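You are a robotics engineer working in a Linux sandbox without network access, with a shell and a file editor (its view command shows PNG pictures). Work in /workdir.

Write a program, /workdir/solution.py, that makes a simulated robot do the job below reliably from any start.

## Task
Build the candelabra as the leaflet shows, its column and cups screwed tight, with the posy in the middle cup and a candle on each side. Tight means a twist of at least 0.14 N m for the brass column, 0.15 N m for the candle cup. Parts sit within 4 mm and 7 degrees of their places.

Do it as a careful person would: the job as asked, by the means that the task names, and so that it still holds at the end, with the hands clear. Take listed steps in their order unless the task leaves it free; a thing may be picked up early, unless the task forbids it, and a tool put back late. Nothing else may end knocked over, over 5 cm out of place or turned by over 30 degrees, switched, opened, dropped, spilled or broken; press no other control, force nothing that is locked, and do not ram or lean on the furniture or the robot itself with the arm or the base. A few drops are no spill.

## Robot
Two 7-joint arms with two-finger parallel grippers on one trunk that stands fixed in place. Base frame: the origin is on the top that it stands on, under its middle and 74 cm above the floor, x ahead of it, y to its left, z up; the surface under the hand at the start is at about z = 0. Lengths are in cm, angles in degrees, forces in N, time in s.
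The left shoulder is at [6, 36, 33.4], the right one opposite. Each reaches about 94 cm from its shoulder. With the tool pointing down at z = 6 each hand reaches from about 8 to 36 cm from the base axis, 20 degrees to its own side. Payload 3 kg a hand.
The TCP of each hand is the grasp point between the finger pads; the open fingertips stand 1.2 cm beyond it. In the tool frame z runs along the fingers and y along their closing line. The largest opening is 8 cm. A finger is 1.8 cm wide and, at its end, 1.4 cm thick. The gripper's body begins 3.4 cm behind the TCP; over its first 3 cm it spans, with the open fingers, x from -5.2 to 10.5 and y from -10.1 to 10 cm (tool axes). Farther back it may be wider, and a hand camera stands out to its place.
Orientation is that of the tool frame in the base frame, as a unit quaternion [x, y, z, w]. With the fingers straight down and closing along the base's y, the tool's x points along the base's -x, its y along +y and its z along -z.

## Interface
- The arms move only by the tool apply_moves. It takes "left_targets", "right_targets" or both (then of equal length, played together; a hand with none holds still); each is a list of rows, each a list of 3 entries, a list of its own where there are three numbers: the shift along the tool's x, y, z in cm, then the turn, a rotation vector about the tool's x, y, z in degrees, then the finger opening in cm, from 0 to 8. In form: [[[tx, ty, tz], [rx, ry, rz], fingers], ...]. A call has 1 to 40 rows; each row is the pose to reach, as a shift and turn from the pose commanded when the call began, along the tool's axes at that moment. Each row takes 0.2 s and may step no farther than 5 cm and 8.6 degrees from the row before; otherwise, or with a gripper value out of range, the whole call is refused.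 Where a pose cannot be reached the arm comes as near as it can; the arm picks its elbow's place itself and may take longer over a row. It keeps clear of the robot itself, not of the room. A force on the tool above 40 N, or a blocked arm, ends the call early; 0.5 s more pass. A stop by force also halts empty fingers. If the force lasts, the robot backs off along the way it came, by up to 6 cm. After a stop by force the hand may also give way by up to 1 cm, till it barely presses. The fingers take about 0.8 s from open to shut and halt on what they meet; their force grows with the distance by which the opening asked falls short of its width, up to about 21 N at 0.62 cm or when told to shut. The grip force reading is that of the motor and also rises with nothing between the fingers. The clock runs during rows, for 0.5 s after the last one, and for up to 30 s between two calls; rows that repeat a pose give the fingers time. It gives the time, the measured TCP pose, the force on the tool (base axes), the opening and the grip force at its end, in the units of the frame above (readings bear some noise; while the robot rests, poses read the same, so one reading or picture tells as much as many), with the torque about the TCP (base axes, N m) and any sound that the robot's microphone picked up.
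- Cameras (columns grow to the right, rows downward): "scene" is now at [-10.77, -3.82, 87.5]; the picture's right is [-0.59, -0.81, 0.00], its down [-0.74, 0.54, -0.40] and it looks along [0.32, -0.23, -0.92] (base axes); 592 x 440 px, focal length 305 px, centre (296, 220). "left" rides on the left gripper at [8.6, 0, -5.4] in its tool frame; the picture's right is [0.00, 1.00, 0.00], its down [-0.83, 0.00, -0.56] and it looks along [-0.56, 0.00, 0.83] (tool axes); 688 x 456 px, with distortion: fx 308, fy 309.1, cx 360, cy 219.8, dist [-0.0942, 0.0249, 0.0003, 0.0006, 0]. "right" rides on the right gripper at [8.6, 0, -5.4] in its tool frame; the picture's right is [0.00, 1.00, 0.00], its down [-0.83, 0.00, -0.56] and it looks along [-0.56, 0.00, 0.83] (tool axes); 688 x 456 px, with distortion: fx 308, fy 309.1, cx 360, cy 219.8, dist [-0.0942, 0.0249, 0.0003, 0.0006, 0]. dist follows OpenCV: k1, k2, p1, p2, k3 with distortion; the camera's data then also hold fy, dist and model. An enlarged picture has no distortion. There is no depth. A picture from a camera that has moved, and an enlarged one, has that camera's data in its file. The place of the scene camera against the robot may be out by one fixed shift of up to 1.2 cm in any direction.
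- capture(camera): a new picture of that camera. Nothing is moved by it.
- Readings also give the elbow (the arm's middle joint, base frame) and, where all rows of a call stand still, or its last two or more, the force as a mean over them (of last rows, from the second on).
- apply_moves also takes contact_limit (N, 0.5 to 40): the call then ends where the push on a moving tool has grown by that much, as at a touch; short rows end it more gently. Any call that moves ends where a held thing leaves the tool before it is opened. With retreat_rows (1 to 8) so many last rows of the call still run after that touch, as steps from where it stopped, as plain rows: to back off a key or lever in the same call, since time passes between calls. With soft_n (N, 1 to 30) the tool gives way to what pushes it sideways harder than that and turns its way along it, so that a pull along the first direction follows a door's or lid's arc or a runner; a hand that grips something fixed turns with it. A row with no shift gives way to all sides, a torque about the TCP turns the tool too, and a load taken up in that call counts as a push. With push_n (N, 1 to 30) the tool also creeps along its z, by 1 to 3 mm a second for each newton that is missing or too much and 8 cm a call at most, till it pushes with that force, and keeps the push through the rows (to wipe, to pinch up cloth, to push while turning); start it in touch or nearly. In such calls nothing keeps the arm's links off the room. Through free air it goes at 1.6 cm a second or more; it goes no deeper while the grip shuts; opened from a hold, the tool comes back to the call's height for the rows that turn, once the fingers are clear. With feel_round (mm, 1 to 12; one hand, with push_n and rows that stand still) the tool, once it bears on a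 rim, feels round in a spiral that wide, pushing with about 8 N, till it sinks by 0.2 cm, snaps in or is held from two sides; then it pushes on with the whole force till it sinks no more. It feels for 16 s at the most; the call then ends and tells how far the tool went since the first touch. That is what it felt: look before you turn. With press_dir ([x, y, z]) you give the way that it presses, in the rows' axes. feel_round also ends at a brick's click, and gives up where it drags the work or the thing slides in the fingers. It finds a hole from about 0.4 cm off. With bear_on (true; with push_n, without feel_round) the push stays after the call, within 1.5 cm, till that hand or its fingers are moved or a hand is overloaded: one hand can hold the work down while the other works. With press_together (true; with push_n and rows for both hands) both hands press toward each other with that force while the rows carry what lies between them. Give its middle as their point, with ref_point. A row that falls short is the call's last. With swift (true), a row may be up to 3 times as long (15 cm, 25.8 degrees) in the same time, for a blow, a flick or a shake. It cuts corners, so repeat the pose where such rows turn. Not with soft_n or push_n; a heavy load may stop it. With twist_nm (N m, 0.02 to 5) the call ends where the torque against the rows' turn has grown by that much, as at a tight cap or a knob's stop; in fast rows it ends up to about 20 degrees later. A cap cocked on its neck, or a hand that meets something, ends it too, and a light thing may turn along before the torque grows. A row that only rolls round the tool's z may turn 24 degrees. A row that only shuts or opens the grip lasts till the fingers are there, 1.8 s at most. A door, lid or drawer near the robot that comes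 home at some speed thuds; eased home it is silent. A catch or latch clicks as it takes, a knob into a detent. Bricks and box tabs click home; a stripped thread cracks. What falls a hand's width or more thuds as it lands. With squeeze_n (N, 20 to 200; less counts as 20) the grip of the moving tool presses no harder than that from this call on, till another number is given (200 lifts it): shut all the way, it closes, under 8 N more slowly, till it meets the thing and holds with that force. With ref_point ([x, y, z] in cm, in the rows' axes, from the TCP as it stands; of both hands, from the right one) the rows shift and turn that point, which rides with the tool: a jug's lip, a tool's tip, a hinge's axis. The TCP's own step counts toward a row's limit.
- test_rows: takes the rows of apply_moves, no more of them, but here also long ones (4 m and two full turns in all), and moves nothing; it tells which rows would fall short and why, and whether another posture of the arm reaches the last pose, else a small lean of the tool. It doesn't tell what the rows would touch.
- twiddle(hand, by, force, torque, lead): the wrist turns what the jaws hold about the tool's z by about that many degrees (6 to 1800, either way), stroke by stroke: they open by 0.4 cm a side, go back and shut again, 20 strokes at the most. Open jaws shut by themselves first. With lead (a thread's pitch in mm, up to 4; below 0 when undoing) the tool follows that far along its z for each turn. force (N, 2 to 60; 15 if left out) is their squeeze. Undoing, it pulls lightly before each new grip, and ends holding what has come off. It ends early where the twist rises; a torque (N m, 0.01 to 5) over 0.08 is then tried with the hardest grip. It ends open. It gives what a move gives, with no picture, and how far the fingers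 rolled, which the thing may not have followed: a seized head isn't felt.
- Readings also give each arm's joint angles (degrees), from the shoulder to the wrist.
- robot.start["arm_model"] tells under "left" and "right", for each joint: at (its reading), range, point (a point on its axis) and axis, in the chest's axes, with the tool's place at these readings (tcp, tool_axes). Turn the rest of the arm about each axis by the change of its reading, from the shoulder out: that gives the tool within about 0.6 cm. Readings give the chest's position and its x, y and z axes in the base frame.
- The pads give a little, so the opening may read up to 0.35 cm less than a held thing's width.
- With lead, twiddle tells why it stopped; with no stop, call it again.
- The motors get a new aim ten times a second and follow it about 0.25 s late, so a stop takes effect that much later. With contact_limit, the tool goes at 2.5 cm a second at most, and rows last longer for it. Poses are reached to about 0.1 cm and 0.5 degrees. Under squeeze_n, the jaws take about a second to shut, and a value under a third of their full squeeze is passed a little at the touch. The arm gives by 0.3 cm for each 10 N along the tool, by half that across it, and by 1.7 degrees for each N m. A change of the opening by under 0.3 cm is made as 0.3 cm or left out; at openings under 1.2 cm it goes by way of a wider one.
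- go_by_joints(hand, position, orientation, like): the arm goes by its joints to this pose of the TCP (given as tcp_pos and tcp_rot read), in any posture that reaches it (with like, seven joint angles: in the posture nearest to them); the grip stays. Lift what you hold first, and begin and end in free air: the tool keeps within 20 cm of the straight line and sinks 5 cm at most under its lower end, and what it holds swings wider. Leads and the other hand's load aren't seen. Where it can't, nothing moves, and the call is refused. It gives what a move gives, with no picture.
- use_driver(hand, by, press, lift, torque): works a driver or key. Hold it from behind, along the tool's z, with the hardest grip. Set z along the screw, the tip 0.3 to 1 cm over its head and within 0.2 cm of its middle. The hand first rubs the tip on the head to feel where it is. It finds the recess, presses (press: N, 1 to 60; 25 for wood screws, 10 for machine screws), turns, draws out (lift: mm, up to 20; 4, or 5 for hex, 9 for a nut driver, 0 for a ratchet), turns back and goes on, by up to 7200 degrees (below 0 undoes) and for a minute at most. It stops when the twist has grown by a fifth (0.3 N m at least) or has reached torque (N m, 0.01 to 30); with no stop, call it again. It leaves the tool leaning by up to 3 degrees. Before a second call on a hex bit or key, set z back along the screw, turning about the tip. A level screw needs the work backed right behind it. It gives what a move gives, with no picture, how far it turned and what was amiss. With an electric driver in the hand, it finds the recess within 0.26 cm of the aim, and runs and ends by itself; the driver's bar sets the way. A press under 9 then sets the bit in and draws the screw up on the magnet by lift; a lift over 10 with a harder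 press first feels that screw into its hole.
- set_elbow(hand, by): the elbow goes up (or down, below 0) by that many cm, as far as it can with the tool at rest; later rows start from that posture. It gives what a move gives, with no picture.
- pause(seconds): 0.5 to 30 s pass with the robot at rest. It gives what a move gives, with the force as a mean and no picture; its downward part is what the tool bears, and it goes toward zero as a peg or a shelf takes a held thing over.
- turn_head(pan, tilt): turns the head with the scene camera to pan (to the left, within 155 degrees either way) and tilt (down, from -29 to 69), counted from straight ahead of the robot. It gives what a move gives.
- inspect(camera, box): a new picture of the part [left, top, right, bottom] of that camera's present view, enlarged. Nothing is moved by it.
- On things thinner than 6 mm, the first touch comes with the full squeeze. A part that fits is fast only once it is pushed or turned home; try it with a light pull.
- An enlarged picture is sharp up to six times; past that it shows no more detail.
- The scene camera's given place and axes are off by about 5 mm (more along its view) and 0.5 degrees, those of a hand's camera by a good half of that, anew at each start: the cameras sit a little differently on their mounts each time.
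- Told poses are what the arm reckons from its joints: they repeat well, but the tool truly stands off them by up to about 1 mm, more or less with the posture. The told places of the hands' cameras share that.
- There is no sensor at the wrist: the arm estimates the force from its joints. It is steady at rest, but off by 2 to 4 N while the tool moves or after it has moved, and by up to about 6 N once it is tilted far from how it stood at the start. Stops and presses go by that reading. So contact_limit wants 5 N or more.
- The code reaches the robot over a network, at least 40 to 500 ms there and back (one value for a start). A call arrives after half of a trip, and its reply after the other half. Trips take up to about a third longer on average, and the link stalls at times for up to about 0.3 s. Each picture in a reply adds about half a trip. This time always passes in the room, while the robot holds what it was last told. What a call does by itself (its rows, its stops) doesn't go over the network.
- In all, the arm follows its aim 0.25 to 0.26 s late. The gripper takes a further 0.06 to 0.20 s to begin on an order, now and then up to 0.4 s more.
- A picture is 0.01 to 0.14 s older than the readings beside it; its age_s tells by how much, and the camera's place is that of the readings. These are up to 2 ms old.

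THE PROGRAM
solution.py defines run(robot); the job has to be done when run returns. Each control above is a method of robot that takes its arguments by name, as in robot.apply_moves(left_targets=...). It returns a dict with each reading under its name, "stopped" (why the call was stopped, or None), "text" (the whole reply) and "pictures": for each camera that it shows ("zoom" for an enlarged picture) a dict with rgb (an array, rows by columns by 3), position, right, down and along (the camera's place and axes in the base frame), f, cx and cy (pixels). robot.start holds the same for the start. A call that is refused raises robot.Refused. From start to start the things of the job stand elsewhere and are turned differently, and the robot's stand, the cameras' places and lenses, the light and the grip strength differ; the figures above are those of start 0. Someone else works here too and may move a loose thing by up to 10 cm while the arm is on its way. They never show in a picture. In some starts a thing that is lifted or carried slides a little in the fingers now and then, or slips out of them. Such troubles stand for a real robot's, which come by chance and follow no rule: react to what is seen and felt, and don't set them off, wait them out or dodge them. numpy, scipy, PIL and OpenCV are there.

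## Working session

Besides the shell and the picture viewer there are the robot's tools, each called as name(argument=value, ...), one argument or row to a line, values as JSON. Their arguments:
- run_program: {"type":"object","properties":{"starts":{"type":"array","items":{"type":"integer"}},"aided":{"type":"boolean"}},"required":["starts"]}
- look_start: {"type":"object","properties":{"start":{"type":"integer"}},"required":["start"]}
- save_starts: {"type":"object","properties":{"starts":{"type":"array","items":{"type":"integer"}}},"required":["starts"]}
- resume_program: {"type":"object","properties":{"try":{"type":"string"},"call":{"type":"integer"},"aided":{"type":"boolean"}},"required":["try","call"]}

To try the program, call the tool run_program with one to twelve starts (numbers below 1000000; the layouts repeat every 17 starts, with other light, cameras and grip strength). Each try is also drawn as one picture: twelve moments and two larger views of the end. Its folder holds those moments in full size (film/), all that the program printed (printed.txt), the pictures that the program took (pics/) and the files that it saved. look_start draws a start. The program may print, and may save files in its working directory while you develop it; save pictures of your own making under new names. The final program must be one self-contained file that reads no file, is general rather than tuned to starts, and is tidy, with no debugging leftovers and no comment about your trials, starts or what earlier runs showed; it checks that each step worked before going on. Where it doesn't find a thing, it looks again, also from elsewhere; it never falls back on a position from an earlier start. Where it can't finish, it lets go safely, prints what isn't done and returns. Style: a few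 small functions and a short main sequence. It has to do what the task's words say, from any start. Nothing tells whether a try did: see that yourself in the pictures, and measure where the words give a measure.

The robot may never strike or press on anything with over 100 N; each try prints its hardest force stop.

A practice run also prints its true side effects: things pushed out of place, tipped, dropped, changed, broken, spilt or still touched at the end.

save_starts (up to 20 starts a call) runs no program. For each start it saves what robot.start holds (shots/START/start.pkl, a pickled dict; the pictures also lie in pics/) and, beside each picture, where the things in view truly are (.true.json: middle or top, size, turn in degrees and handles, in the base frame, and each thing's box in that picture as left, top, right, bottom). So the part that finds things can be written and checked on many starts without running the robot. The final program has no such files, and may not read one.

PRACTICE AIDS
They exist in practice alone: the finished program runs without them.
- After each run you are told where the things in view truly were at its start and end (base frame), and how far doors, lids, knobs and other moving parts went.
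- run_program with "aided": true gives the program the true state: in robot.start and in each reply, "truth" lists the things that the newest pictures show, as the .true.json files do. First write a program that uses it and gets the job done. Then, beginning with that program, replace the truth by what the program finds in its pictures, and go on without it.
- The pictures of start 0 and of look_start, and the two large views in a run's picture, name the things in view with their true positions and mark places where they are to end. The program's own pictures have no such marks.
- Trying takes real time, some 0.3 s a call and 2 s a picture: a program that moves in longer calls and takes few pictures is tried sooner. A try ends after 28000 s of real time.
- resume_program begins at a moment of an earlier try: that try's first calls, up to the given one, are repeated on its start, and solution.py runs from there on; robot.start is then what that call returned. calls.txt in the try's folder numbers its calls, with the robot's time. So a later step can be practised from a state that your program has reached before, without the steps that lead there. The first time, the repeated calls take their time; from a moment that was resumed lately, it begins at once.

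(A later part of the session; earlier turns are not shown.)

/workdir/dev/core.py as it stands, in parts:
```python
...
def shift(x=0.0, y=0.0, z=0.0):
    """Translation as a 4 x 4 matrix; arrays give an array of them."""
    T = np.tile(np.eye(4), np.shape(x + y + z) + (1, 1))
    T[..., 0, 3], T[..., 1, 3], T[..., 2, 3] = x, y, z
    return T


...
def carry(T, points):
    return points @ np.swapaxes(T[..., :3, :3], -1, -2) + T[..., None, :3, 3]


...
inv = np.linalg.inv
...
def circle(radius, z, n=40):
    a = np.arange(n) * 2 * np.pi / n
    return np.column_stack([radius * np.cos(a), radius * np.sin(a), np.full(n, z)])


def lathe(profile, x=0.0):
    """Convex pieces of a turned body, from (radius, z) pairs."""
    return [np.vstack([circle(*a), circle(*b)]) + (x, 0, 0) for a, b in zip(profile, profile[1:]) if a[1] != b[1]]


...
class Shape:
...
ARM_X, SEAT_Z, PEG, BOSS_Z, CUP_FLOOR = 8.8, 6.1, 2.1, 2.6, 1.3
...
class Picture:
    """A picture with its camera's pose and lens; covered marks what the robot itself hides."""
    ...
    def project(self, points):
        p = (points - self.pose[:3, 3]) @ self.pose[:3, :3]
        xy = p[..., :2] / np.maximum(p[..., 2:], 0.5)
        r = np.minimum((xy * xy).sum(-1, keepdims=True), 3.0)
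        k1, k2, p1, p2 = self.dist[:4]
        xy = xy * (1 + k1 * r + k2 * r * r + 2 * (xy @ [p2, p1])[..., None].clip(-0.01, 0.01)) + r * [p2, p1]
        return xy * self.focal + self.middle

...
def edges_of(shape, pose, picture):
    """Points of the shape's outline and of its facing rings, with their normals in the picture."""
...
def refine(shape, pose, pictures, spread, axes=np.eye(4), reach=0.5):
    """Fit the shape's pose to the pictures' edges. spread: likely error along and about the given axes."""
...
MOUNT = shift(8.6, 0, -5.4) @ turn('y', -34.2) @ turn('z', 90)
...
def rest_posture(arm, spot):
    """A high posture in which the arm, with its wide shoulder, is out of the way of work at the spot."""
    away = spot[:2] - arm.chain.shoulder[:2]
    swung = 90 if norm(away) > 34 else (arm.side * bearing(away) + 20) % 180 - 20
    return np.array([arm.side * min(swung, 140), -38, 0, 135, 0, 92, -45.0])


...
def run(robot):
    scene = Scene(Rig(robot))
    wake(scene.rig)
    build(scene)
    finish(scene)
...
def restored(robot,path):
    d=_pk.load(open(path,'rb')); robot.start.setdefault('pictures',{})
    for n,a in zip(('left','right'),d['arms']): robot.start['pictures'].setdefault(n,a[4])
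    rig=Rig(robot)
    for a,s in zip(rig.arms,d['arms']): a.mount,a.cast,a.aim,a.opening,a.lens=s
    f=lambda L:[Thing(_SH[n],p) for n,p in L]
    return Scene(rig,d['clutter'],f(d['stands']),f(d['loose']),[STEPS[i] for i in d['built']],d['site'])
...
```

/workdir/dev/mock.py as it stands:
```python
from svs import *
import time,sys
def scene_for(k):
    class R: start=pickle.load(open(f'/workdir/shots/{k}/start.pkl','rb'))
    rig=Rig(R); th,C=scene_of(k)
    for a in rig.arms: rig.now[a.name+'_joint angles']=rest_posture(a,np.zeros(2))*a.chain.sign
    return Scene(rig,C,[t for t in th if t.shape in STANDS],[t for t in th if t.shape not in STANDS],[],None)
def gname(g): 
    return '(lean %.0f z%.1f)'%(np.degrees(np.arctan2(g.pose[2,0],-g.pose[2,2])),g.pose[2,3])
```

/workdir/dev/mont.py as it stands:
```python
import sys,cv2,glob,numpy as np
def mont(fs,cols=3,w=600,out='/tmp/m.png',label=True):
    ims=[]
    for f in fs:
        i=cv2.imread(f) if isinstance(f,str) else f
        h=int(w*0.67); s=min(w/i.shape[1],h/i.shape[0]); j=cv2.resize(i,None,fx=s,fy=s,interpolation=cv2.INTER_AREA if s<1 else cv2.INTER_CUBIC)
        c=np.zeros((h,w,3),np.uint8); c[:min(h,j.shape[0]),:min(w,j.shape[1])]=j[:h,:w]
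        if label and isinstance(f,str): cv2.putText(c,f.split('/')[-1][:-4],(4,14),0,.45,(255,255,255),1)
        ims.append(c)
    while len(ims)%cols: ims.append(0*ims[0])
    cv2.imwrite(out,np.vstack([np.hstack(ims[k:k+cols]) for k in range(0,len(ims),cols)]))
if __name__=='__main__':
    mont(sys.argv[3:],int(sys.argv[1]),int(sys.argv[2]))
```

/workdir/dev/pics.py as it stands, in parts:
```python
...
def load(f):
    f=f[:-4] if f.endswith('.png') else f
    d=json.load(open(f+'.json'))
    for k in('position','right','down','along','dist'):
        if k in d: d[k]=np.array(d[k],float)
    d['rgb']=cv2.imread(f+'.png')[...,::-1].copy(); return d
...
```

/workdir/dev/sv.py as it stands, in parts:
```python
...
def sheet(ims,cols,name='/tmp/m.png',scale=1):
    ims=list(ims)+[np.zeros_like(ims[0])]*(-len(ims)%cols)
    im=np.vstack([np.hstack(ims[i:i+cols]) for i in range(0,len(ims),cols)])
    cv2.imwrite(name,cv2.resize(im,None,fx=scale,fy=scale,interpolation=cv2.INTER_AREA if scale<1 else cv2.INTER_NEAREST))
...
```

resume_program(
  try="031_start12",
  call=88,
  aided=true,
)

```text
start 12: the program crashed; ended at 1124 s after 656 calls; force stops 0; side effects: none; picture: runs/032_start12/film.png
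truly, at the start (base frame, cm): candelabra foot middle [22.2, -3.1, 1.7], turned 96.0 degrees; candelabra branch middle [41.0, -11.8, 3.5], turned -82.0 degrees; drip dish middle [23.8, 26.4, 2.2], turned 94.0 degrees; drip dish middle [30.8, 26.8, 2.2], turned 94.0 degrees; drip dish middle [37.8, 27.2, 2.2], turned 94.0 degrees; short dinner candle middle [19.9, -19.1, 7.1], turned 79.0 degrees; short dinner candle middle [26.6, -20.5, 7.1], turned 79.0 degrees; taped posy middle [21.4, -36.0, 1.9], turned -89.0 degrees; brass column middle [11.5, 10.8, 1.4], turned 176.0 degrees; candle cup middle [24.3, 19.6, 2.5], turned 94.0 degrees; candle cup middle [28.4, 8.0, 1.7], turned -180.0 degrees; candle cup middle [38.2, 20.5, 2.5], turned 94.0 degrees; candelabra leaflet middle [57.3, -12.7, 13.3], turned -88.0 degrees; white rose middle [31.8, 36.0, 8.9], turned 90.0 degrees; red ranunculus middle [35.4, 42.0, 8.7], turned 90.0 degrees; purple rose middle [28.3, 42.0, 8.9], turned 90.0 degrees
truly, at the end (base frame, cm): candelabra foot middle [22.2, -3.0, 1.7], turned 27.0 degrees; candelabra branch middle [22.3, -3.0, 11.0], turned -35.0 degrees; drip dish middle [22.4, -3.2, 14.1], turned -176.0 degrees; drip dish middle [15.2, 1.8, 14.6], turned -174.0 degrees; drip dish middle [29.7, -8.0, 13.6], turned 142.0 degrees; short dinner candle middle [19.9, -19.1, 7.1], turned 79.0 degrees; short dinner candle middle [26.6, -20.5, 7.1], turned 79.0 degrees; taped posy middle [21.4, -36.0, 1.9], turned -89.0 degrees; brass column middle [22.2, -3.0, 6.1], turned -87.0 degrees; candle cup middle [7.2, 25.3, 1.4], turned -63.0 degrees; candle cup middle [29.7, -8.2, 15.1], turned 166.0 degrees; candle cup middle [22.5, -3.2, 15.5], turned -58.0 degrees; candle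 holder block middle [19.9, -19.1, 1.5], turned -101.0 degrees; branch holder middle [36.2, -4.0, 1.5], turned -90.0 degrees; candelabra leaflet middle [57.3, -12.7, 13.3], turned -88.0 degrees
ist 0.06 F [-0.5  0.5  0.3] h 0.08 [27, -34, -87]
[ 1060]   shut 19.9
[ 1064]   stroke 17 0.41 0.39 twist 0.28 F [2.7 1.7 3.1] h 0.04 [27, -34, -87]
[ 1069]   shut 19.3
[ 1073]   stroke 18 0.35 0.31 twist 0.26 F [-0.8  1.8  5.6] h 0.02 [27, -34, -87]
[ 1078]   shut 19.7
[ 1083]   stroke 19 0.37 0.38 twist 0.37 F [2.4 2.  0.7] h 0.0 [27, -34, -87]
[ 1087]   shut 24.4
[ 1092]   stroke 20 0.33 0.29 twist 0.3 F [-0.4  3.6  3. ] h 0.03 [27, -35, -87]
[ 1097]   shut 24.9
[ 1102]   stroke 21 0.31 0.3 twist 0.36 F [1.5 1.2 2.7] h 0.03 [27, -35, -87]
[ 1107]   height -0.22
[ 1107] MOVE posy [ 21.5 -36.    1.9] left lean -95 z3.9 -> 0.0 cost 9.4 cpu 46
[ 1122]   look posy [ 21.52 -35.67   1.93] moved [0.02 0.29 0.  ] 0.2deg q 0.25 x 1.00 err [0.12 0.33 0.03]
Setback: the posy is not where it was seen
Traceback (most recent call last):
  File "solution.py", line 1608, in build
    carry_out(scene, next_move(scene))
    ~~~~~~~~~^^^^^^^^^^^^^^^^^^^^^^^^^
  File "solution.py", line 1570, in carry_out
    if scene.held or take(scene, move):
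                     ~~~~^^^^^^^^^^^^^
  File "solution.py", line 1393, in take
    before, thing.pose = thing.pose, look_again(arm, thing)
                                     ~~~~~~~~~~^^^^^^^^^^^^
  File "solution.py", line 1384, in look_again
    raise Failed(f'the {thing.shape.name} is not where it was seen')
<run_path>.Failed: the posy is not where it was seen

During handling of the above exception, another exception occurred:

Traceback (most recent call last):
  File "solution.py", line 1683, in run
    go_on(scene)
    ~~~~~^^^^^^^
  File "solution.py", line 1685, in go_on
    build(scene,known=True)
    ~~~~~^^^^^^^^^^^^^^^^^^
  File "solution.py", line 1614, in build
    take_stock(scene)
    ~~~~~~~~~~^^^^^^^
  File "solution.py", line 1594, in take_stock
    rest(arm, scene.obstacles())
    ~~~~^^^^^^^^^^^^^^^^^^^^^^^^
  File "solution.py", line 860, in rest
    Space(arm, obstacles, margin=1.5).go(q)
    ~~~~~~~~~~~~~~~~~~~~~~~~~~~~~~~~~~~~^^^
  File "solution.py", line 826, in go
    for q in self.route(self.arm.joints, goal)[1:]:
             ~~~~~~~~~~^^^^^^^^^^^^^^^^^^^^^^^
  File "solution.py", line 809, in route
    raise Failed('no clear way for the arm')
<run_path>.Failed: no clear way for the arm
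```

```bash
cd /workdir && dev/log 032_start12 170 | grep -v "shut" | head -150; dev/log 032_start12 | grep shut | awk '{printf $NF" "}'
```

```text
[  160] MOVE column [14.5 13.5  3.5] right lean 0 z6.0 -> 0.0 cost 5.0 cpu 3
[  167]   look column [14.31 13.55  3.49] moved [-0.19  0.05 -0.01] 0.0deg q 0.89 x 0.79 err [ 0.01  0.05 -0.01]
[  172]   gap 2.58 2.6
[  182]   support foot [22.17 -3.06  1.83] moved [0.04 0.24 0.13] 0.0deg q 0.61 x 0.00 err [-0.03  0.04  0.13]
[  182]   load column [22.18 -3.28 10.08] moved [-0.01 -0.02 -0.04] 0.3deg q 0.96 x 2.58 err [-0.02  0.02 -0.02]
[  186]   lowered 0.54 [ -0.5  -0.4 -10.9] row 10 force on the tool changed 
[  192]   stroke 0 -0.01 0.01 twist 0.0 F [-0.5 -0.6 -8.8] h 0.5 [85, -82, -108]
[  201]   stroke 1 -0.16 -0.14 twist -0.03 F [ 0.  -3.5  0.5] h 0.49 [85, -82, 160]
[  210]   stroke 2 0.0 0.02 twist -0.03 F [ 0.1 -4.9  2.9] h 0.46 [85, -82, 69]
[  218]   stroke 3 -0.04 0.05 twist 0.01 F [ 0.2 -5.   1.9] h 0.44 [85, -82, -22]
[  227]   stroke 4 -0.18 -0.15 twist 0.0 F [ 0.9 -3.8 -0.3] h 0.38 [85, -82, -113]
[  236]   stroke 5 -0.06 -0.08 twist -0.03 F [ 0.4 -5.   1.2] h 0.38 [85, -82, 156]
[  244]   stroke 6 -0.08 -0.09 twist 0.02 F [ 0.5 -4.2  0.6] h 0.34 [85, -82, 65]
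[  253]   stroke 7 0.03 0.03 twist 0.0 F [ 0.2 -5.   2.6] h 0.31 [85, -82, -26]
[  261]   stroke 8 0.18 0.2 twist -0.01 F [ 0.4 -5.   3.1] h 0.27 [85, -82, -117]
[  270]   stroke 9 -0.02 -0.01 twist 0.01 F [-0.2 -5.8  2.4] h 0.21 [85, -82, 151]
[  278]   stroke 10 -0.07 -0.08 twist 0.01 F [ 0.2 -4.8  2.2] h 0.22 [85, -82, 60]
[  288]   stroke 11 -0.1 -0.11 twist -0.01 F [-0.8 -5.3  4.3] h 0.18 [85, -82, -30]
[  296]   stroke 12 -0.05 -0.05 twist -0.03 F [-0.8 -0.7  0. ] h 0.14 [85, -82, -120]
[  304]   stroke 13 -0.05 -0.05 twist 0.0 F [-0.3 -1.1 -0.7] h 0.11 [85, -82, 150]
[  312]   stroke 14 -0.12 -0.12 twist -0.02 F [-0.9  0.5  0. ] h 0.08 [84, -82, 60]
[  320]   stroke 15 0.06 0.04 twist 0.06 F [0.4 0.9 0.4] h 0.02 [84, -82, -30]
[  328]   stroke 16 0.03 -0.1 twist 0.09 F [-0.1 -1.   0.3] h 0.14 [37, -82, -77]
[  337]   stroke 17 0.01 -0.08 twist -0.01 F [ 0.7 -1.2  0.3] h 0.03 [0, -82, -114]
[  345]   stroke 18 -0.13 -0.1 twist 0.08 F [-0.4 -0.1 -2.3] h 0.24 [-33, -82, -147]
[  354]   stroke 19 -0.01 0.09 twist 0.05 F [-0.1 -1.6  0. ] h 0.08 [-98, -82, 148]
[  363]   stroke 20 0.03 -0.05 twist 0.06 F [ 1.2 -0.5  0.6] h 0.05 [-172, -82, 74]
[  372]   stroke 21 0.09 0.01 twist 0.07 F [0.5 1.3 0. ] h 0.01 [115, -82, 1]
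[  379]   stroke 22 0.34 0.3 twist 0.24 F [-0.1  0.2  0.3] h 0.03 [27, -82, -87]
[  382]   height 0.06
[  382] MOVE branch [ 41.  -12.    3.4] right lean 15 z4.3 -> 0.0 cost 5.3 cpu 6
[  387]   look branch [ 41.03 -11.85   3.42] moved [ 0.03  0.16 -0.02] 0.0deg q 0.96 x 0.91 err [ 0.03 -0.05 -0.08]
[  392]   gap 1.79 1.8
[  402]   support column [22.24 -2.88  6.11] moved [0.07 0.18 0.01] 0.0deg q 0.86 x 0.00 err [0.04 0.02 0.01]
[  402]   load branch [18.15 -3.06 14.97] moved [-0.02 -0.   -0.03] 0.3deg q 0.93 x 1.79 err [ 0.05  0.04 -0.03]
[  407]   lowered 1.83 [-1.2  0.8 -3.6] row 12 force on the tool changed 
[  415]   felt [-0.01 -0.1   0.03] went since the first touch: [0.04, -0.15, 0.12]
chest position: [0.0, 0.0, 33.41]
chest axes: [[1.0, 0.0, 0.0], [0.0, 1.0, 0.0], [0.0, 0.0, 1.0]]
head pan, tilt: [-8.1, 67.4]
stopped in row 2 (right hand): it sank and bears again, or is held from two sides
[  417]   height 0.05
[  417] MOVE dish [23.9 26.3  2.2] right lean -15 z1.0 -> 0.0 cost 5.4 cpu 11
[  430]   look dish [23.86 26.35  2.16] moved [-0.01  0.05  0.  ] 0.0deg q 0.78 x 0.73 err [ 0.06 -0.05 -0.04]
[  436]   gap 5.11 5.2
[  450]   support seat [22.21 -2.98 10.93] moved [-0.02 -0.1  -0.07] 0.0deg q 0.69 x 0.00 
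[  450]   load dish [22.22 -2.91 18.11] moved [-0.02 -0.03 -0.04] 0.2deg q 0.73 x 5.04 err [ 0.02 -0.11  0.01]
[  457]   lowered -0.11 [ 0.5 -2.   0.4] row 21 force on the tool changed 
[  459]   height -0.17
[  459] MOVE dish [37.8 27.2  2.2] left lean -15 z1.0 -> -8.8 cost 5.3 cpu 15
[  487]   look dish [37.76 27.26  2.17] moved [-0.06  0.01  0.02] 0.0deg q 0.68 x 0.91 err [-0.04  0.06 -0.03]
[  492]   gap 5.02 5.2
[  505]   support seat [29.92 -7.28 10.92] moved [ 0.08  0.09 -0.08] 0.0deg q 0.58 x 0.00 
[  505]   load dish [29.76 -7.39 18.16] moved [0.01 0.   0.02] 0.4deg q 0.78 x 5.02 err [-0.04  0.01  0.06]
[  513]   lowered -0.42 [ 1.4 -0.1  0.8] row 25 force on the tool changed 
[  516]   height -0.04
[  516] MOVE dish [30.9 26.7  2.2] right lean -15 z1.0 -> 8.8 cost 5.6 cpu 20
[  543]   look dish [30.87 26.78  2.15] moved [-0.08  0.1  -0.01] 0.0deg q 0.79 x 0.90 err [ 0.07 -0.02 -0.05]
[  548]   gap 5.11 5.2
[  562]   support seat [14.46  1.29 10.9 ] moved [-0.07 -0.03 -0.1 ] 0.0deg q 0.63 x 0.00 
[  562]   load dish [14.51  1.28 18.16] moved [-0.02 -0.04  0.01] 1.3deg q 0.76 x 5.00 err [-0.09 -0.12  0.06]
[  570]   lowered -0.29 [ 0.3 -0.3 -0.3] row 23 force on the tool changed 
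[  572]   height -0.07
[  572] MOVE cup [28.4  7.9  1.7] left lean 0 z2.5 -> -8.8 cost 4.8 cpu 28
[  595]   look cup [28.35  7.99  1.73] moved [-0.06  0.08  0.04] 0.0deg q 0.79 x 0.80 err [-0.05 -0.01  0.03]
[  600]   gap 2.89 2.9
[  611]   support dish [29.78 -7.16 14.09] moved [-0.15  0.05 -0.06] 0.0deg q 0.74 x 0.00 err [-0.02  0.04 -0.01]
[  611]   load cup [29.96 -7.2  19.57] moved [0.03 0.02 0.02] 0.2deg q 0.91 x 2.89 err [ 0.06  0.   -0.03]
[  616]   lowered 0.33 [ 0.3 -0.8  0. ] row 14 force on the tool changed 
[  622]   stroke 0 -0.02 -0.02 twist -0.09 F [ 2.4 -1.8  2. ] h 0.29 [27, -29, -87]
[  630]   stroke 1 0.11 0.11 twist 0.06 F [ 0.1 -0.1  2.6] h 0.29 [27, -29, -87]
[  638]   stroke 2 0.03 0.02 twist 0.01 F [ 1.6 -0.1  2.1] h 0.21 [27, -29, -87]
[  647]   stroke 3 -0.01 -0.01 twist -0.12 F [ 1.4 -1.   2.1] h 0.16 [27, -29, -87]
[  655]   stroke 4 0.11 0.02 twist -0.06 F [ 1.1 -1.1  1.1] h 0.22 [27, -29, -87]
[  664]   stroke 5 -0.15 -0.08 twist -0.14 F [ 1.1 -1.1  3. ] h 0.14 [27, -29, -87]
[  672]   stroke 6 0.01 -0.01 twist -0.02 F [ 0.6 -0.5  0.3] h -0.1 [27, -29, -87]
[  680]   stroke 7 0.01 0.08 twist -0.02 F [ 0.2 -0.4  0.3] h -0.03 [27, -29, -87]
[  688]   stroke 8 0.14 0.14 twist 0.06 F [ 1.9 -0.9  2.1] h -0.18 [27, -29, -87]
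[  697]   stroke 9 0.11 0.12 twist 0.05 F [ 0.3 -0.3  1.4] h -0.19 [27, -29, -87]
[  705]   stroke 10 0.08 0.09 twist -0.16 F [ 0.6 -1.1  2.7] h -0.11 [27, -29, -87]
[  713]   stroke 11 0.1 0.1 twist -0.02 F [ 1.9 -1.1  3.9] h -0.21 [27, -29, -87]
[  721]   stroke 12 0.04 0.05 twist 0.01 F [ 0.5 -0.2  1.6] h -0.21 [27, -29, -87]
[  724]   height -0.2
[  724] MOVE cup [24.3 19.4  2.5] right lean 0 z2.5 -> 8.8 cost 5.1 cpu 36
[  750]   look cup [24.32 19.54  2.5 ] moved [0.04 0.1  0.01] 0.0deg q 1.00 x 0.77 err [ 0.02 -0.06  0.  ]
[  755]   gap 2.87 2.9
[  771]   support dish [14.83  1.24 14.65] moved [ 0.31 -0.04  0.5 ] 0.0deg q 0.58 x 0.00 err [0.03 0.04 0.15]
[  771]   load cup [14.5   1.25 19.57] moved [-0.02 -0.04  0.02] 0.3deg q 0.94 x 2.87 err [-0.   -0.05  0.07]
[  776]   lowered 0.74 [-0.5  1.1  0.3] row 9 force on the tool changed 
[  783]   support dish [14.84  1.15 14.71] moved [ 0.27 -0.24  0.56] 0.0deg q 0.43 x 0.00 err [ 0.04 -0.05  0.11]
[  783]   load cup [14.59  1.15 19.51] moved [-0. -0.  0.] 0.0deg q 0.96 x 2.87 err [-0.01 -0.05  0.01]
[  788]   lowered 0.56 [-1.6  0.6  0.1] row 12 force on the tool changed 
[  793]   stroke 0 -0.03 -0.01 twist -0.02 F [0.1 0.6 0.7] h 0.16 [27, -31, -87]
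[  801]   stroke 1 -0.13 -0.13 twist 0.01 F [-0.6  0.8  1.2] h -0.32 [27, -30, -87]
      >> apply_moves heard: thud
[  810]   stroke 2 -0.05 -0.06 twist 0.0 F [ 0.1 -0.2 -0.3] h -0.0 [27, -34, -87]
[  819]   stroke 3 0.16 0.1 twist 0.0 F [-0.2 -0.3  0.1] h 0.02 [27, -34, -87]
[  827]   stroke 4 0.08 0.09 twist 0.0 F [-0.2  0.2 -0.4] h -0.12 [27, -34, -87]
[  836]   stroke 5 -0.08 -0.11 twist 0.0 F [-0.3 -0.1  0.4] h -0.07 [27, -34, -87]
[  844]   stroke 6 -0.01 -0.03 twist 0.0 F [0.1 0.  0. ] h 0.02 [27, -34, -87]
[  853]   stroke 7 0.06 0.04 twist 0.0 F [ 0.  -0.1  0.1] h -0.14 [27, -34, -87]
[  856]   height -0.7
[  856] MOVE cup [38.3 20.4  2.5] left lean 0 z2.5 -> 0.0 cost 7.7 cpu 43
[  885]   look cup [38.29 20.48  2.51] moved [0.04 0.11 0.02] 0.0deg q 0.91 x 0.79 err [ 0.09 -0.02  0.01]
[  890]   gap 2.81 2.9
[  900]   support dish [22.3  -3.14 14.12] moved [ 0.09 -0.17 -0.03] 0.0deg q 0.54 x 0.00 err [ 0.   -0.04  0.02]
[  900]   load cup [22.23 -2.96 19.6 ] moved [0.01 0.01 0.05] 0.4deg q 0.94 x 2.81 err [ 0.03  0.04 -0.  ]
[  905]   lowered 0.64 [-0.6 -1.7  0.5] row 10 force on the tool changed 
[  914]   steady [-0.49 -0.53 -0.23] 0.51
[  924]   stroke 0 0.04 0.08 twist 0.0 F [ 0.1 -0.3 -0.6] h 0.44 [27, -33, -87]
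[  932]   stroke 1 0.08 0.06 twist 0.11 F [-1.8  1.4  0.7] h 0.44 [27, -34, -87]
[  940]   stroke 2 0.17 0.16 twist 0.08 F [-2.1  0.8  1.1] h 0.37 [27, -33, -87]
[  949]   stroke 3 0.12 0.04 twist 0.01 F [-1.8  0.  -0.6] h 0.35 [27, -33, -87]
[  957]   stroke 4 0.02 -0.03 twist 0.14 F [-2.1  1.   1.4] h 0.33 [27, -33, -87]
[  966]   stroke 5 0.04 0.02 twist -0.04 F [-0.9  1.2 -0.1] h 0.3 [27, -34, -87]
[  974]   stroke 6 0.01 -0.01 twist -0.01 F [-1.4  1.   0.6] h 0.26 [27, -34, -87]
[  982]   stroke 7 -0.01 -0.01 twist -0.08 F [-2.1  0.1 -0.5] h 0.23 [27, -33, -87]
[  990]   stroke 8 -0.15 -0.03 twist -0.07 F [-1.  0.  0.] h 0.2 [27, -33, -87]
[  998]   stroke 9 0.15 0.14 twist 0.19 F [-1.2 -0.1  0.4] h 0.19 [27, -33, -87]
[ 1006]   stroke 10 0.1 0.11 twist -0.06 F [-2.   0.4  0.2] h 0.17 [27, -34, -87]
[ 1014]   stroke 11 -0.02 -0.09 twist -0.13 F [-1.2  0.7 -0.1] h 0.15 [27, -34, -87]
[ 1022]   stroke 12 0.13 0.15 twist -0.08 F [-1.5  0.6  0.1] h 0.14 [27, -33, -87]
[ 1031]   stroke 13 -0.01 0.03 twist 0.08 F [-2.   0.6  1.1] h 0.11 [27, -33, -87]
[ 1039]   stroke 14 0.13 0.12 twist -0.02 F [-0.8  0.1 -0.1] h 0.09 [27, -34, -87]
[ 1048]   stroke 15 -0.02 -0.02 twist -0.07 F [-1.8  1.   0.7] h 0.08 [27, -34, -87]
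[ 1056]   stroke 16 0.07 0.05 twist 0.06 F [-0.5  0.5  0.3] h 0.08 [27, -34, -87]
[ 1064]   stroke 17 0.41 0.39 twist 0.28 F [2.7 1.7 3.1] h 0.04 [27, -34, -87]
[ 1073]   stroke 18 0.35 0.31 twist 0.26 F [-0.8  1.8  5.6] h 0.02 [27, -34, -87]
[ 1083]   stroke 19 0.37 0.38 twist 0.37 F [2.4 2.  0.7] h 0.0 [27, -34, -87]
[ 1092]   stroke 20 0.33 0.29 twist 0.3 F [-0.4  3.6  3. ] h 0.03 [27, -35, -87]
[ 1102]   stroke 21 0.31 0.3 twist 0.36 F [1.5 1.2 2.7] h 0.03 [27, -35, -87]
[ 1107]   height -0.22
[ 1107] MOVE posy [ 21.5 -36.    1.9] left lean -95 z3.9 -> 0.0 cost 9.4 cpu 46
[ 1122]   look posy [ 21.52 -35.67   1.93] moved [0.02 0.29 0.  ] 0.2deg q 0.25 x 1.00 err [0.12 0.33 0.03]
Setback: the posy is not where it was seen
Traceback (most recent call last):
  File "solution.py", line 1608, in build
    carry_out(scene, next_move(scene))
    ~~~~~~~~~^^^^^^^^^^^^^^^^^^^^^^^^^
  File "solution.py", line 1570, in carry_out
    if scene.held or take(scene, move):
                     ~~~~^^^^^^^^^^^^^
  File "solution.py", line 1393, in take
    before, thing.pose = thing.pose, look_again(arm, thing)
                                     ~~~~~~~~~~^^^^^^^^^^^^
  File "solution.py", line 1384, in look_again
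    raise Failed(f'the {thing.shape.name} is not where it was seen')
<run_path>.Failed: the posy is not where it was seen

During handling of the above exception, another exception occurred:
18.2 20.2 19.8 20.2 20.0 19.0 18.6 19.7 19.7 20.3 19.8 20.3 19.5 19.5 20.4 20.1 19.6 21.0 20.0 19.8 25.3 25.2 20.0 18.7 19.1 19.8 19.6 20.1 19.4 19.1 18.7 18.9 25.1 24.6 19.9 19.9 1.0 0.1 5.2 19.8 20.0 19.5 19.5 19.2 19.5 19.4 19.6 19.7 18.9 18.5 19.7 19.7 19.5 19.7 19.5 19.0 19.7 19.9 19.3 19.7 24.4 24.9 
```

```bash
cd /workdir && grep -E " (77[0-9]|78[0-9]|79[0-9]|80[0-9]|81[0-2])\.[0-9] s inspect" runs/032_start12/calls.txt; ls runs/032_start12/pics/*.png | sed 's/.*\///' | tr '\n' ' ' | cut -c1-1500
```

```text
494 771.2 s inspect
495 771.4 s inspect
502 780.2 s inspect
504 783.3 s inspect
505 783.5 s inspect
512 793.2 s inspect
518 801.2 s inspect
524 809.8 s inspect
114_zoom.png 123_zoom.png 126_zoom.png 127_zoom.png 135_zoom.png 141_zoom.png 148_zoom.png 155_zoom.png 162_zoom.png 168_zoom.png 175_zoom.png 182_zoom.png 188_zoom.png 195_zoom.png 201_zoom.png 208_zoom.png 214_zoom.png 221_zoom.png 227_zoom.png 234_zoom.png 240_zoom.png 247_zoom.png 253_zoom.png 260_zoom.png 266_zoom.png 273_zoom.png 279_zoom.png 282_zoom.png 286_zoom.png 298_zoom.png 299_zoom.png 307_zoom.png 314_zoom.png 327_zoom.png 329_zoom.png 330_zoom.png 336_zoom.png 351_zoom.png 363_zoom.png 365_zoom.png 366_zoom.png 372_zoom.png 386_zoom.png 399_zoom.png 401_zoom.png 402_zoom.png 408_zoom.png 419_zoom.png 428_zoom.png 431_zoom.png 432_zoom.png 439_zoom.png 445_zoom.png 451_zoom.png 458_zoom.png 464_zoom.png 470_zoom.png 476_zoom.png 483_zoom.png 489_zoom.png 495_zoom.png 501_zoom.png 507_zoom.png 514_zoom.png 517_zoom.png 528_zoom.png 541_zoom.png 543_zoom.png 544_zoom.png 551_zoom.png 553_zoom.png 554_zoom.png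 561_zoom.png 568_zoom.png 574_zoom.png 580_zoom.png 586_zoom.png 592_zoom.png 599_zoom.png 605_zoom.png 608_zoom.png 623_zoom.png 632_zoom.png 634_zoom.png 635_zoom.png 645_zoom.png 652_zoom.png 659_zoom.png 665_zoom.png 671_zoom.png 677_zoom.png 683_zoom.png 689_zoom.png 696_zoom.png 702_zoom.png 708_zoom.png 714_zoom.png 720_zoom.png 726_zoom.png 732_zoom.png 739_zoom.png 745_zoom.png 751_zoom.png 757_zoom.png 763_zoom.png 769_zoom.png 776_zoom.png 782_zoom.png 787_zoom.png 798_zoom.png 
```

```bash
cd /workdir/runs/032_start12 && python3 ../../dev/mont.py 3 620 pics/{541,543,551,553,561,568,574,514,507}_zoom.png && cp /tmp/m.png /tmp/m1.png && python3 ../../dev/mont.py 2 900 f0783_support_dish.jpg f1122_look_posy.jpg f0900_support_dish.jpg f0562_support_seat.jpg
```

```text
(no output)
```

View /tmp/m1.png

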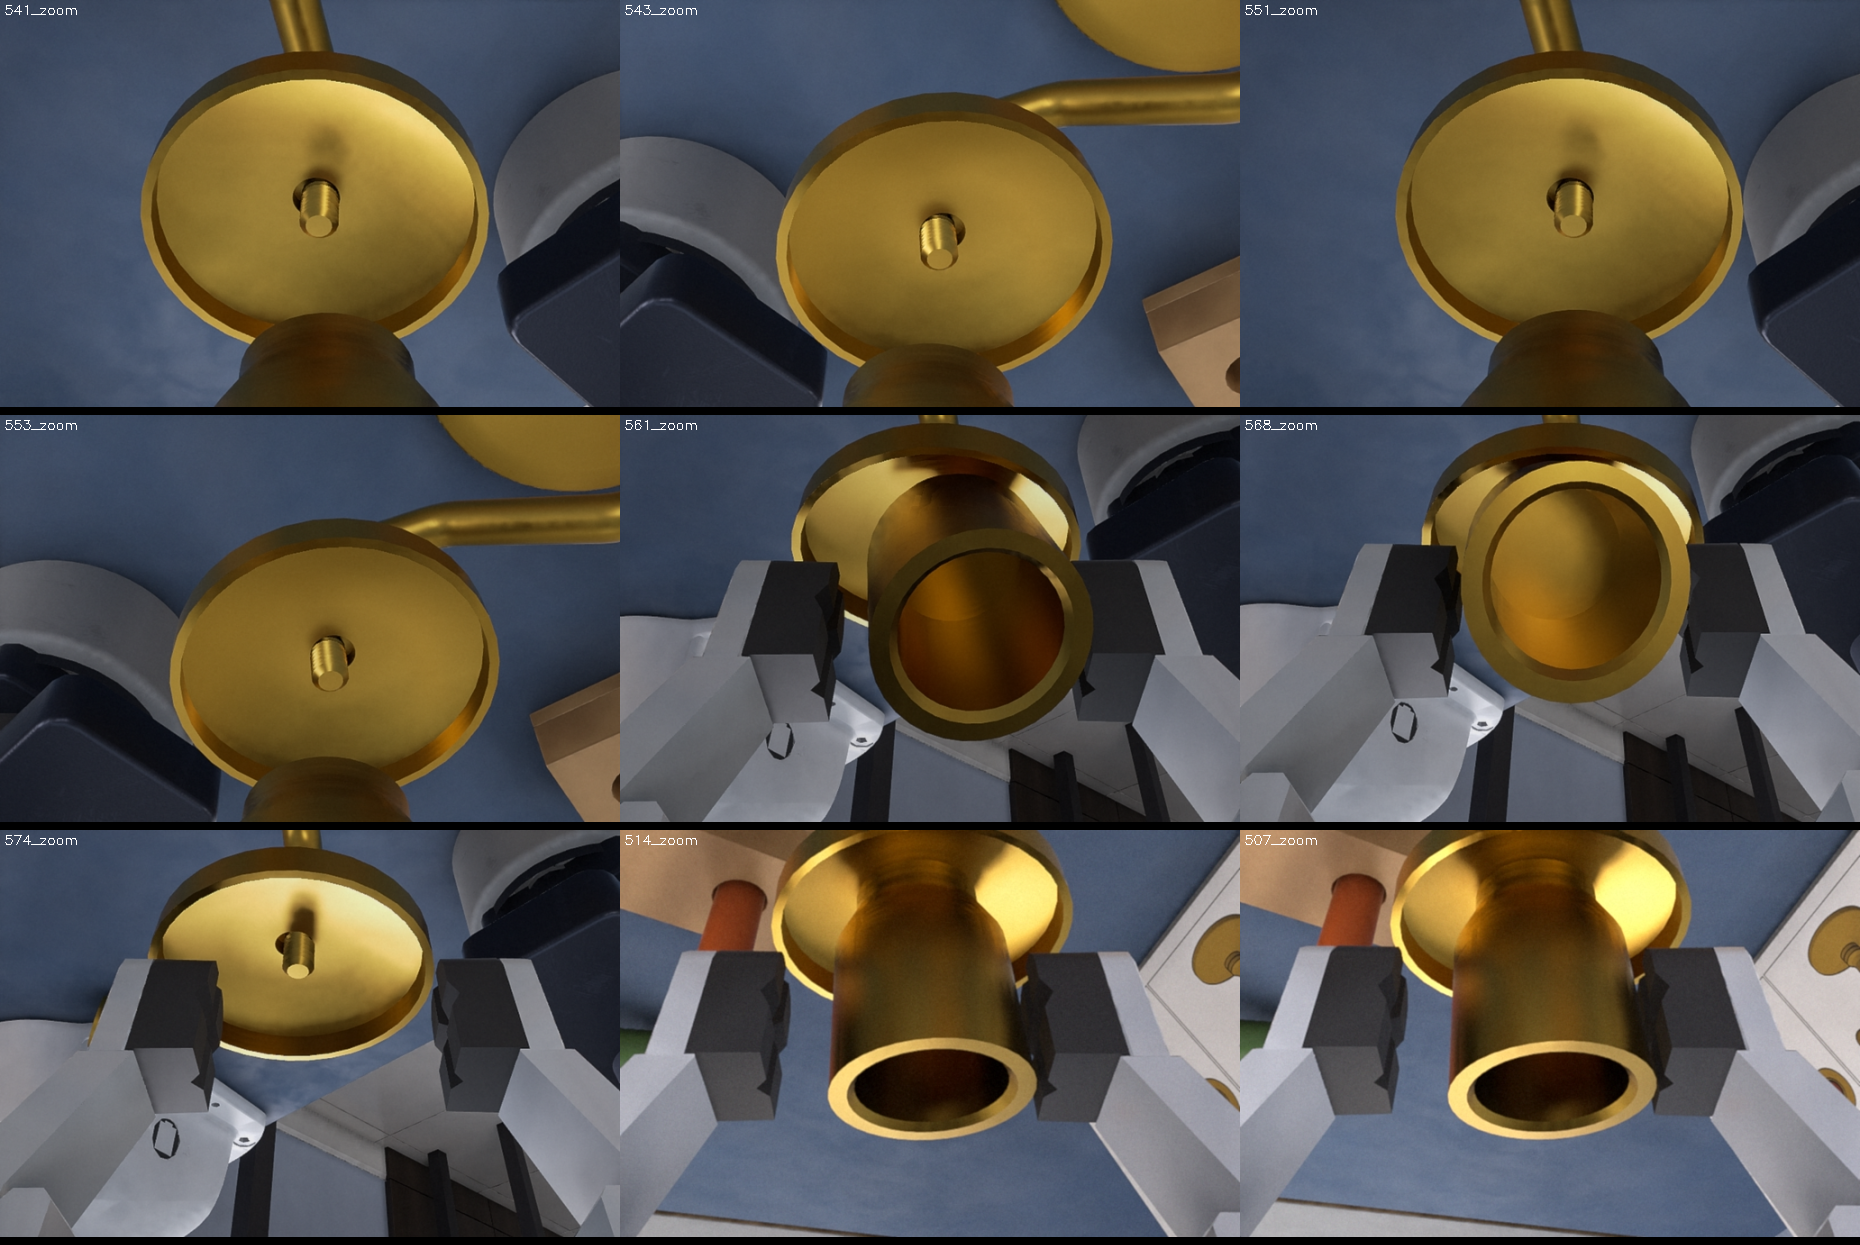

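View /tmp/m.png

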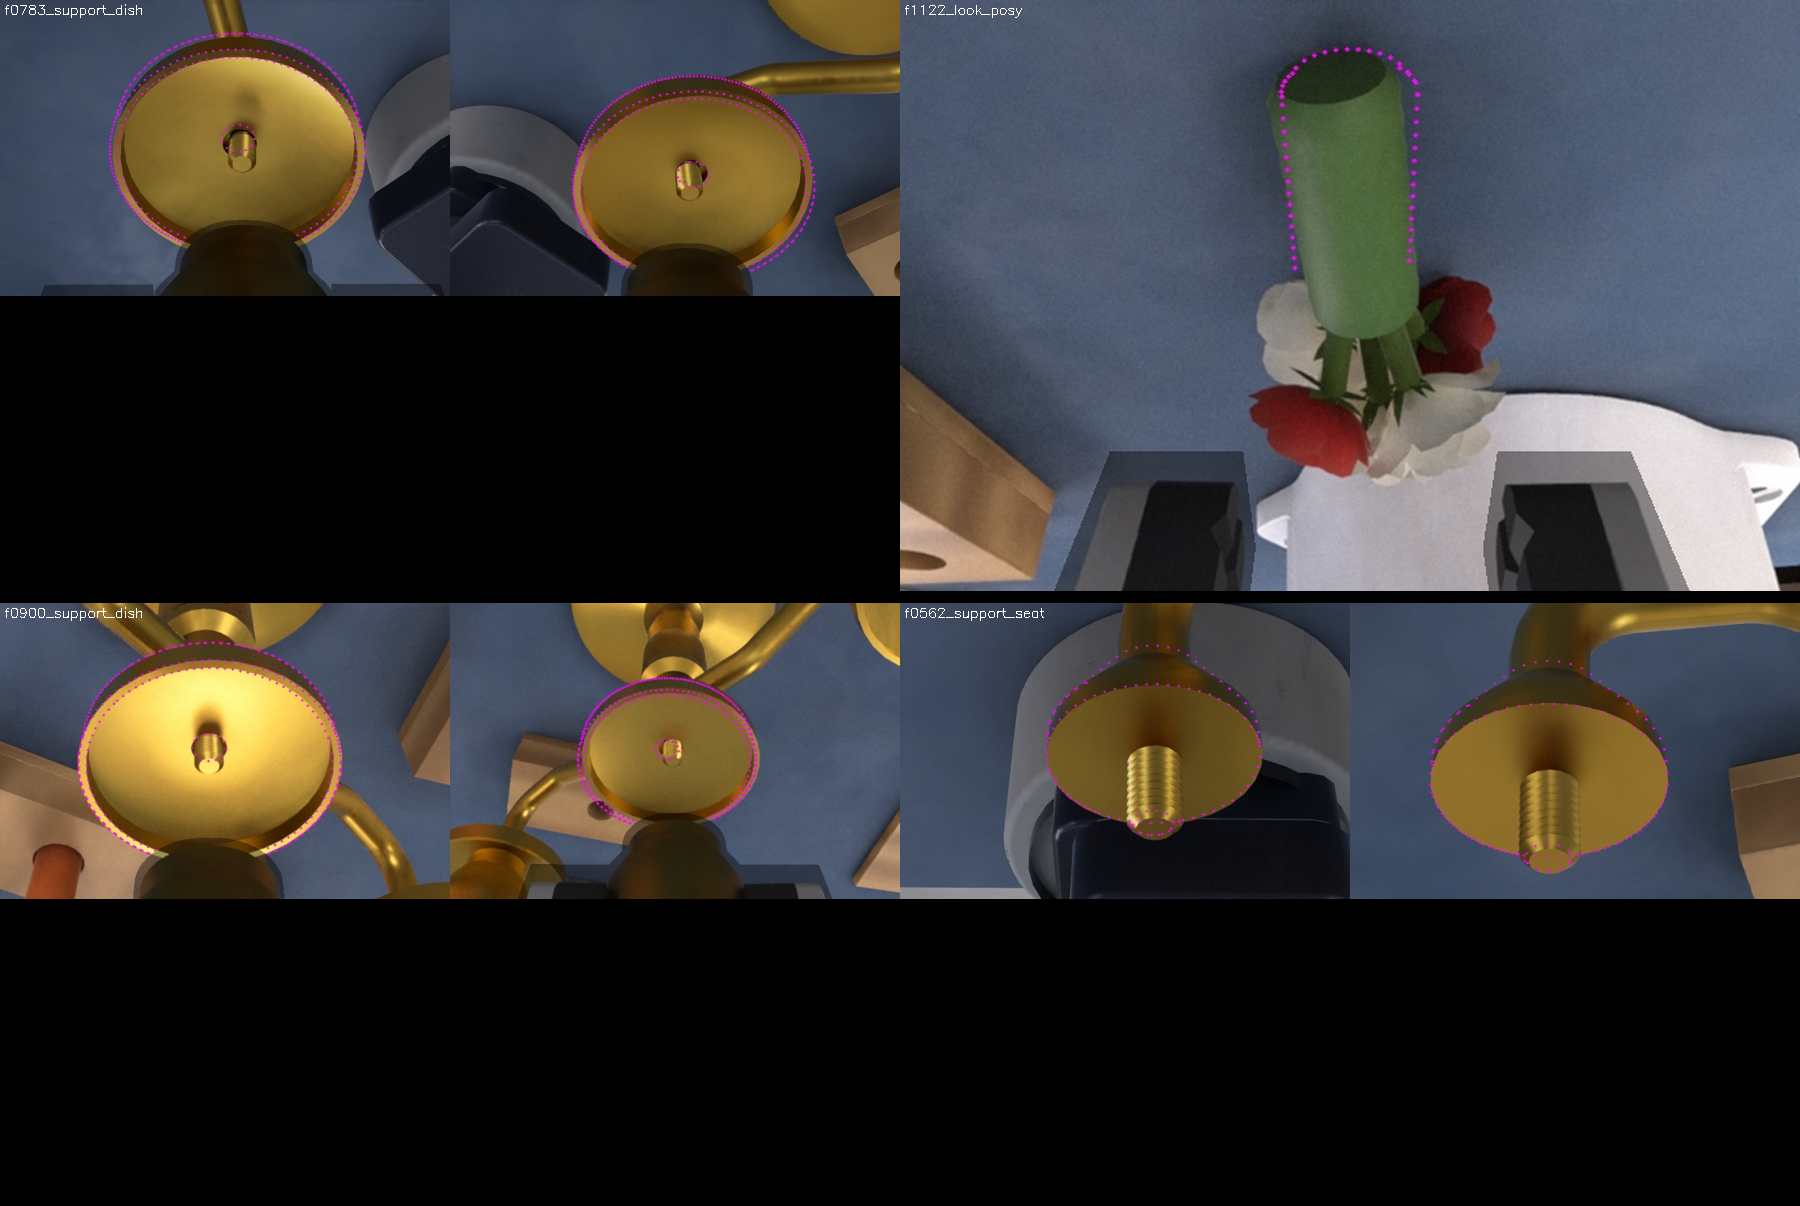

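```bash
cd /workdir && cat >> dev/mock.py <<'E'
import json,glob
from PIL import Image
from core import _draw
def pic_of(run,n,i):
    "picture n of a run, taken by arm i, with the calibrated mount"
    d=pickle.load(open(sorted(glob.glob(f'/workdir/runs/{run}/state_*'))[0],'rb')); f=glob.glob(f'/workdir/runs/{run}/pics/{n:03d}_*.json')[0]
    j=json.load(open(f)); j['rgb']=np.array(Image.open(f[:-4]+'png'))[...,:3]
    C=np.eye(4); C[:3,:3]=np.array([j['right'],j['down'],j['along']]).T; C[:3,3]=j['position']
    return Picture(j,C@inv(MOUNT)@d['arms'][i][0],d['arms'][i][1])
def state_of(run,t):
    f=min(glob.glob(f'/workdir/runs/{run}/state_*'),key=lambda f:abs(float(f.split('state_')[1][:-4])-t))
    k=int(run.split('start')[1])%17
    class R: start=pickle.load(open(f'/workdir/shots/{k}/start.pkl','rb'))
    sc=restored(R,f)
    for a in sc.rig.arms: sc.rig.now[a.name+'_joint angles']=rest_posture(a,np.zeros(2))*a.chain.sign
    return sc
def crop(im,u,r,s):
    x,y=map(int,u); return cv2.resize(im[max(y-r,0):y+r,max(x-r,0):x+r],(2*r*s,2*r*s),interpolation=cv2.INTER_CUBIC)
E
cat > /tmp/s.py <<'E'
from mock import *
SEAT2=[(0.55,5.2),(1.2,5.87),(1.2,SEAT_Z),(0.3,SEAT_Z),(0.3,7.0),(0.2,7.1)]
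S=Shape('seat','brass',lathe(SEAT2),[(0,1.2,SEAT_Z,1),(0,0.2,7.1,1)],[])
ims=[]
for ns,i,xy in (((399,401),1,(14.46,1.29)),((363,365),0,(29.92,-7.28)),((327,329),1,(22.21,-2.98))):
    ps=[pic_of('032_start12',n,i) for n in ns]
    P,q=refine(S,shift(*xy,7.45),ps,[.2,.2,.2,2,2,0],reach=.5); print(P[:3,3],P[:3,2],q)
    for p in ps:
        im=p.rgb[...,::-1].astype(np.uint8); u0=p.project(carry(P,np.array([[0,0,6.2]])))[0]
        c=crop(im,u0,110,3); e,_=edges_of(S,P,p)
        for u in p.project(e): cv2.circle(c,tuple(int(v) for v in (u-u0.astype(int)+110+.5)*3),1,(255,0,255),-1)
        ims.append(c)
sheet(ims,3)
E
./py /tmp/s.py
```

```text
[14.41  1.34  7.46] [ 0.01 -0.    1.  ] 0.6052631578947368
[29.84 -7.25  7.27] [0.01 0.   1.  ] 0.6156462585034014
[22.19 -2.9   7.47] [ 0. -0.  1.] 0.5633333333333334
```

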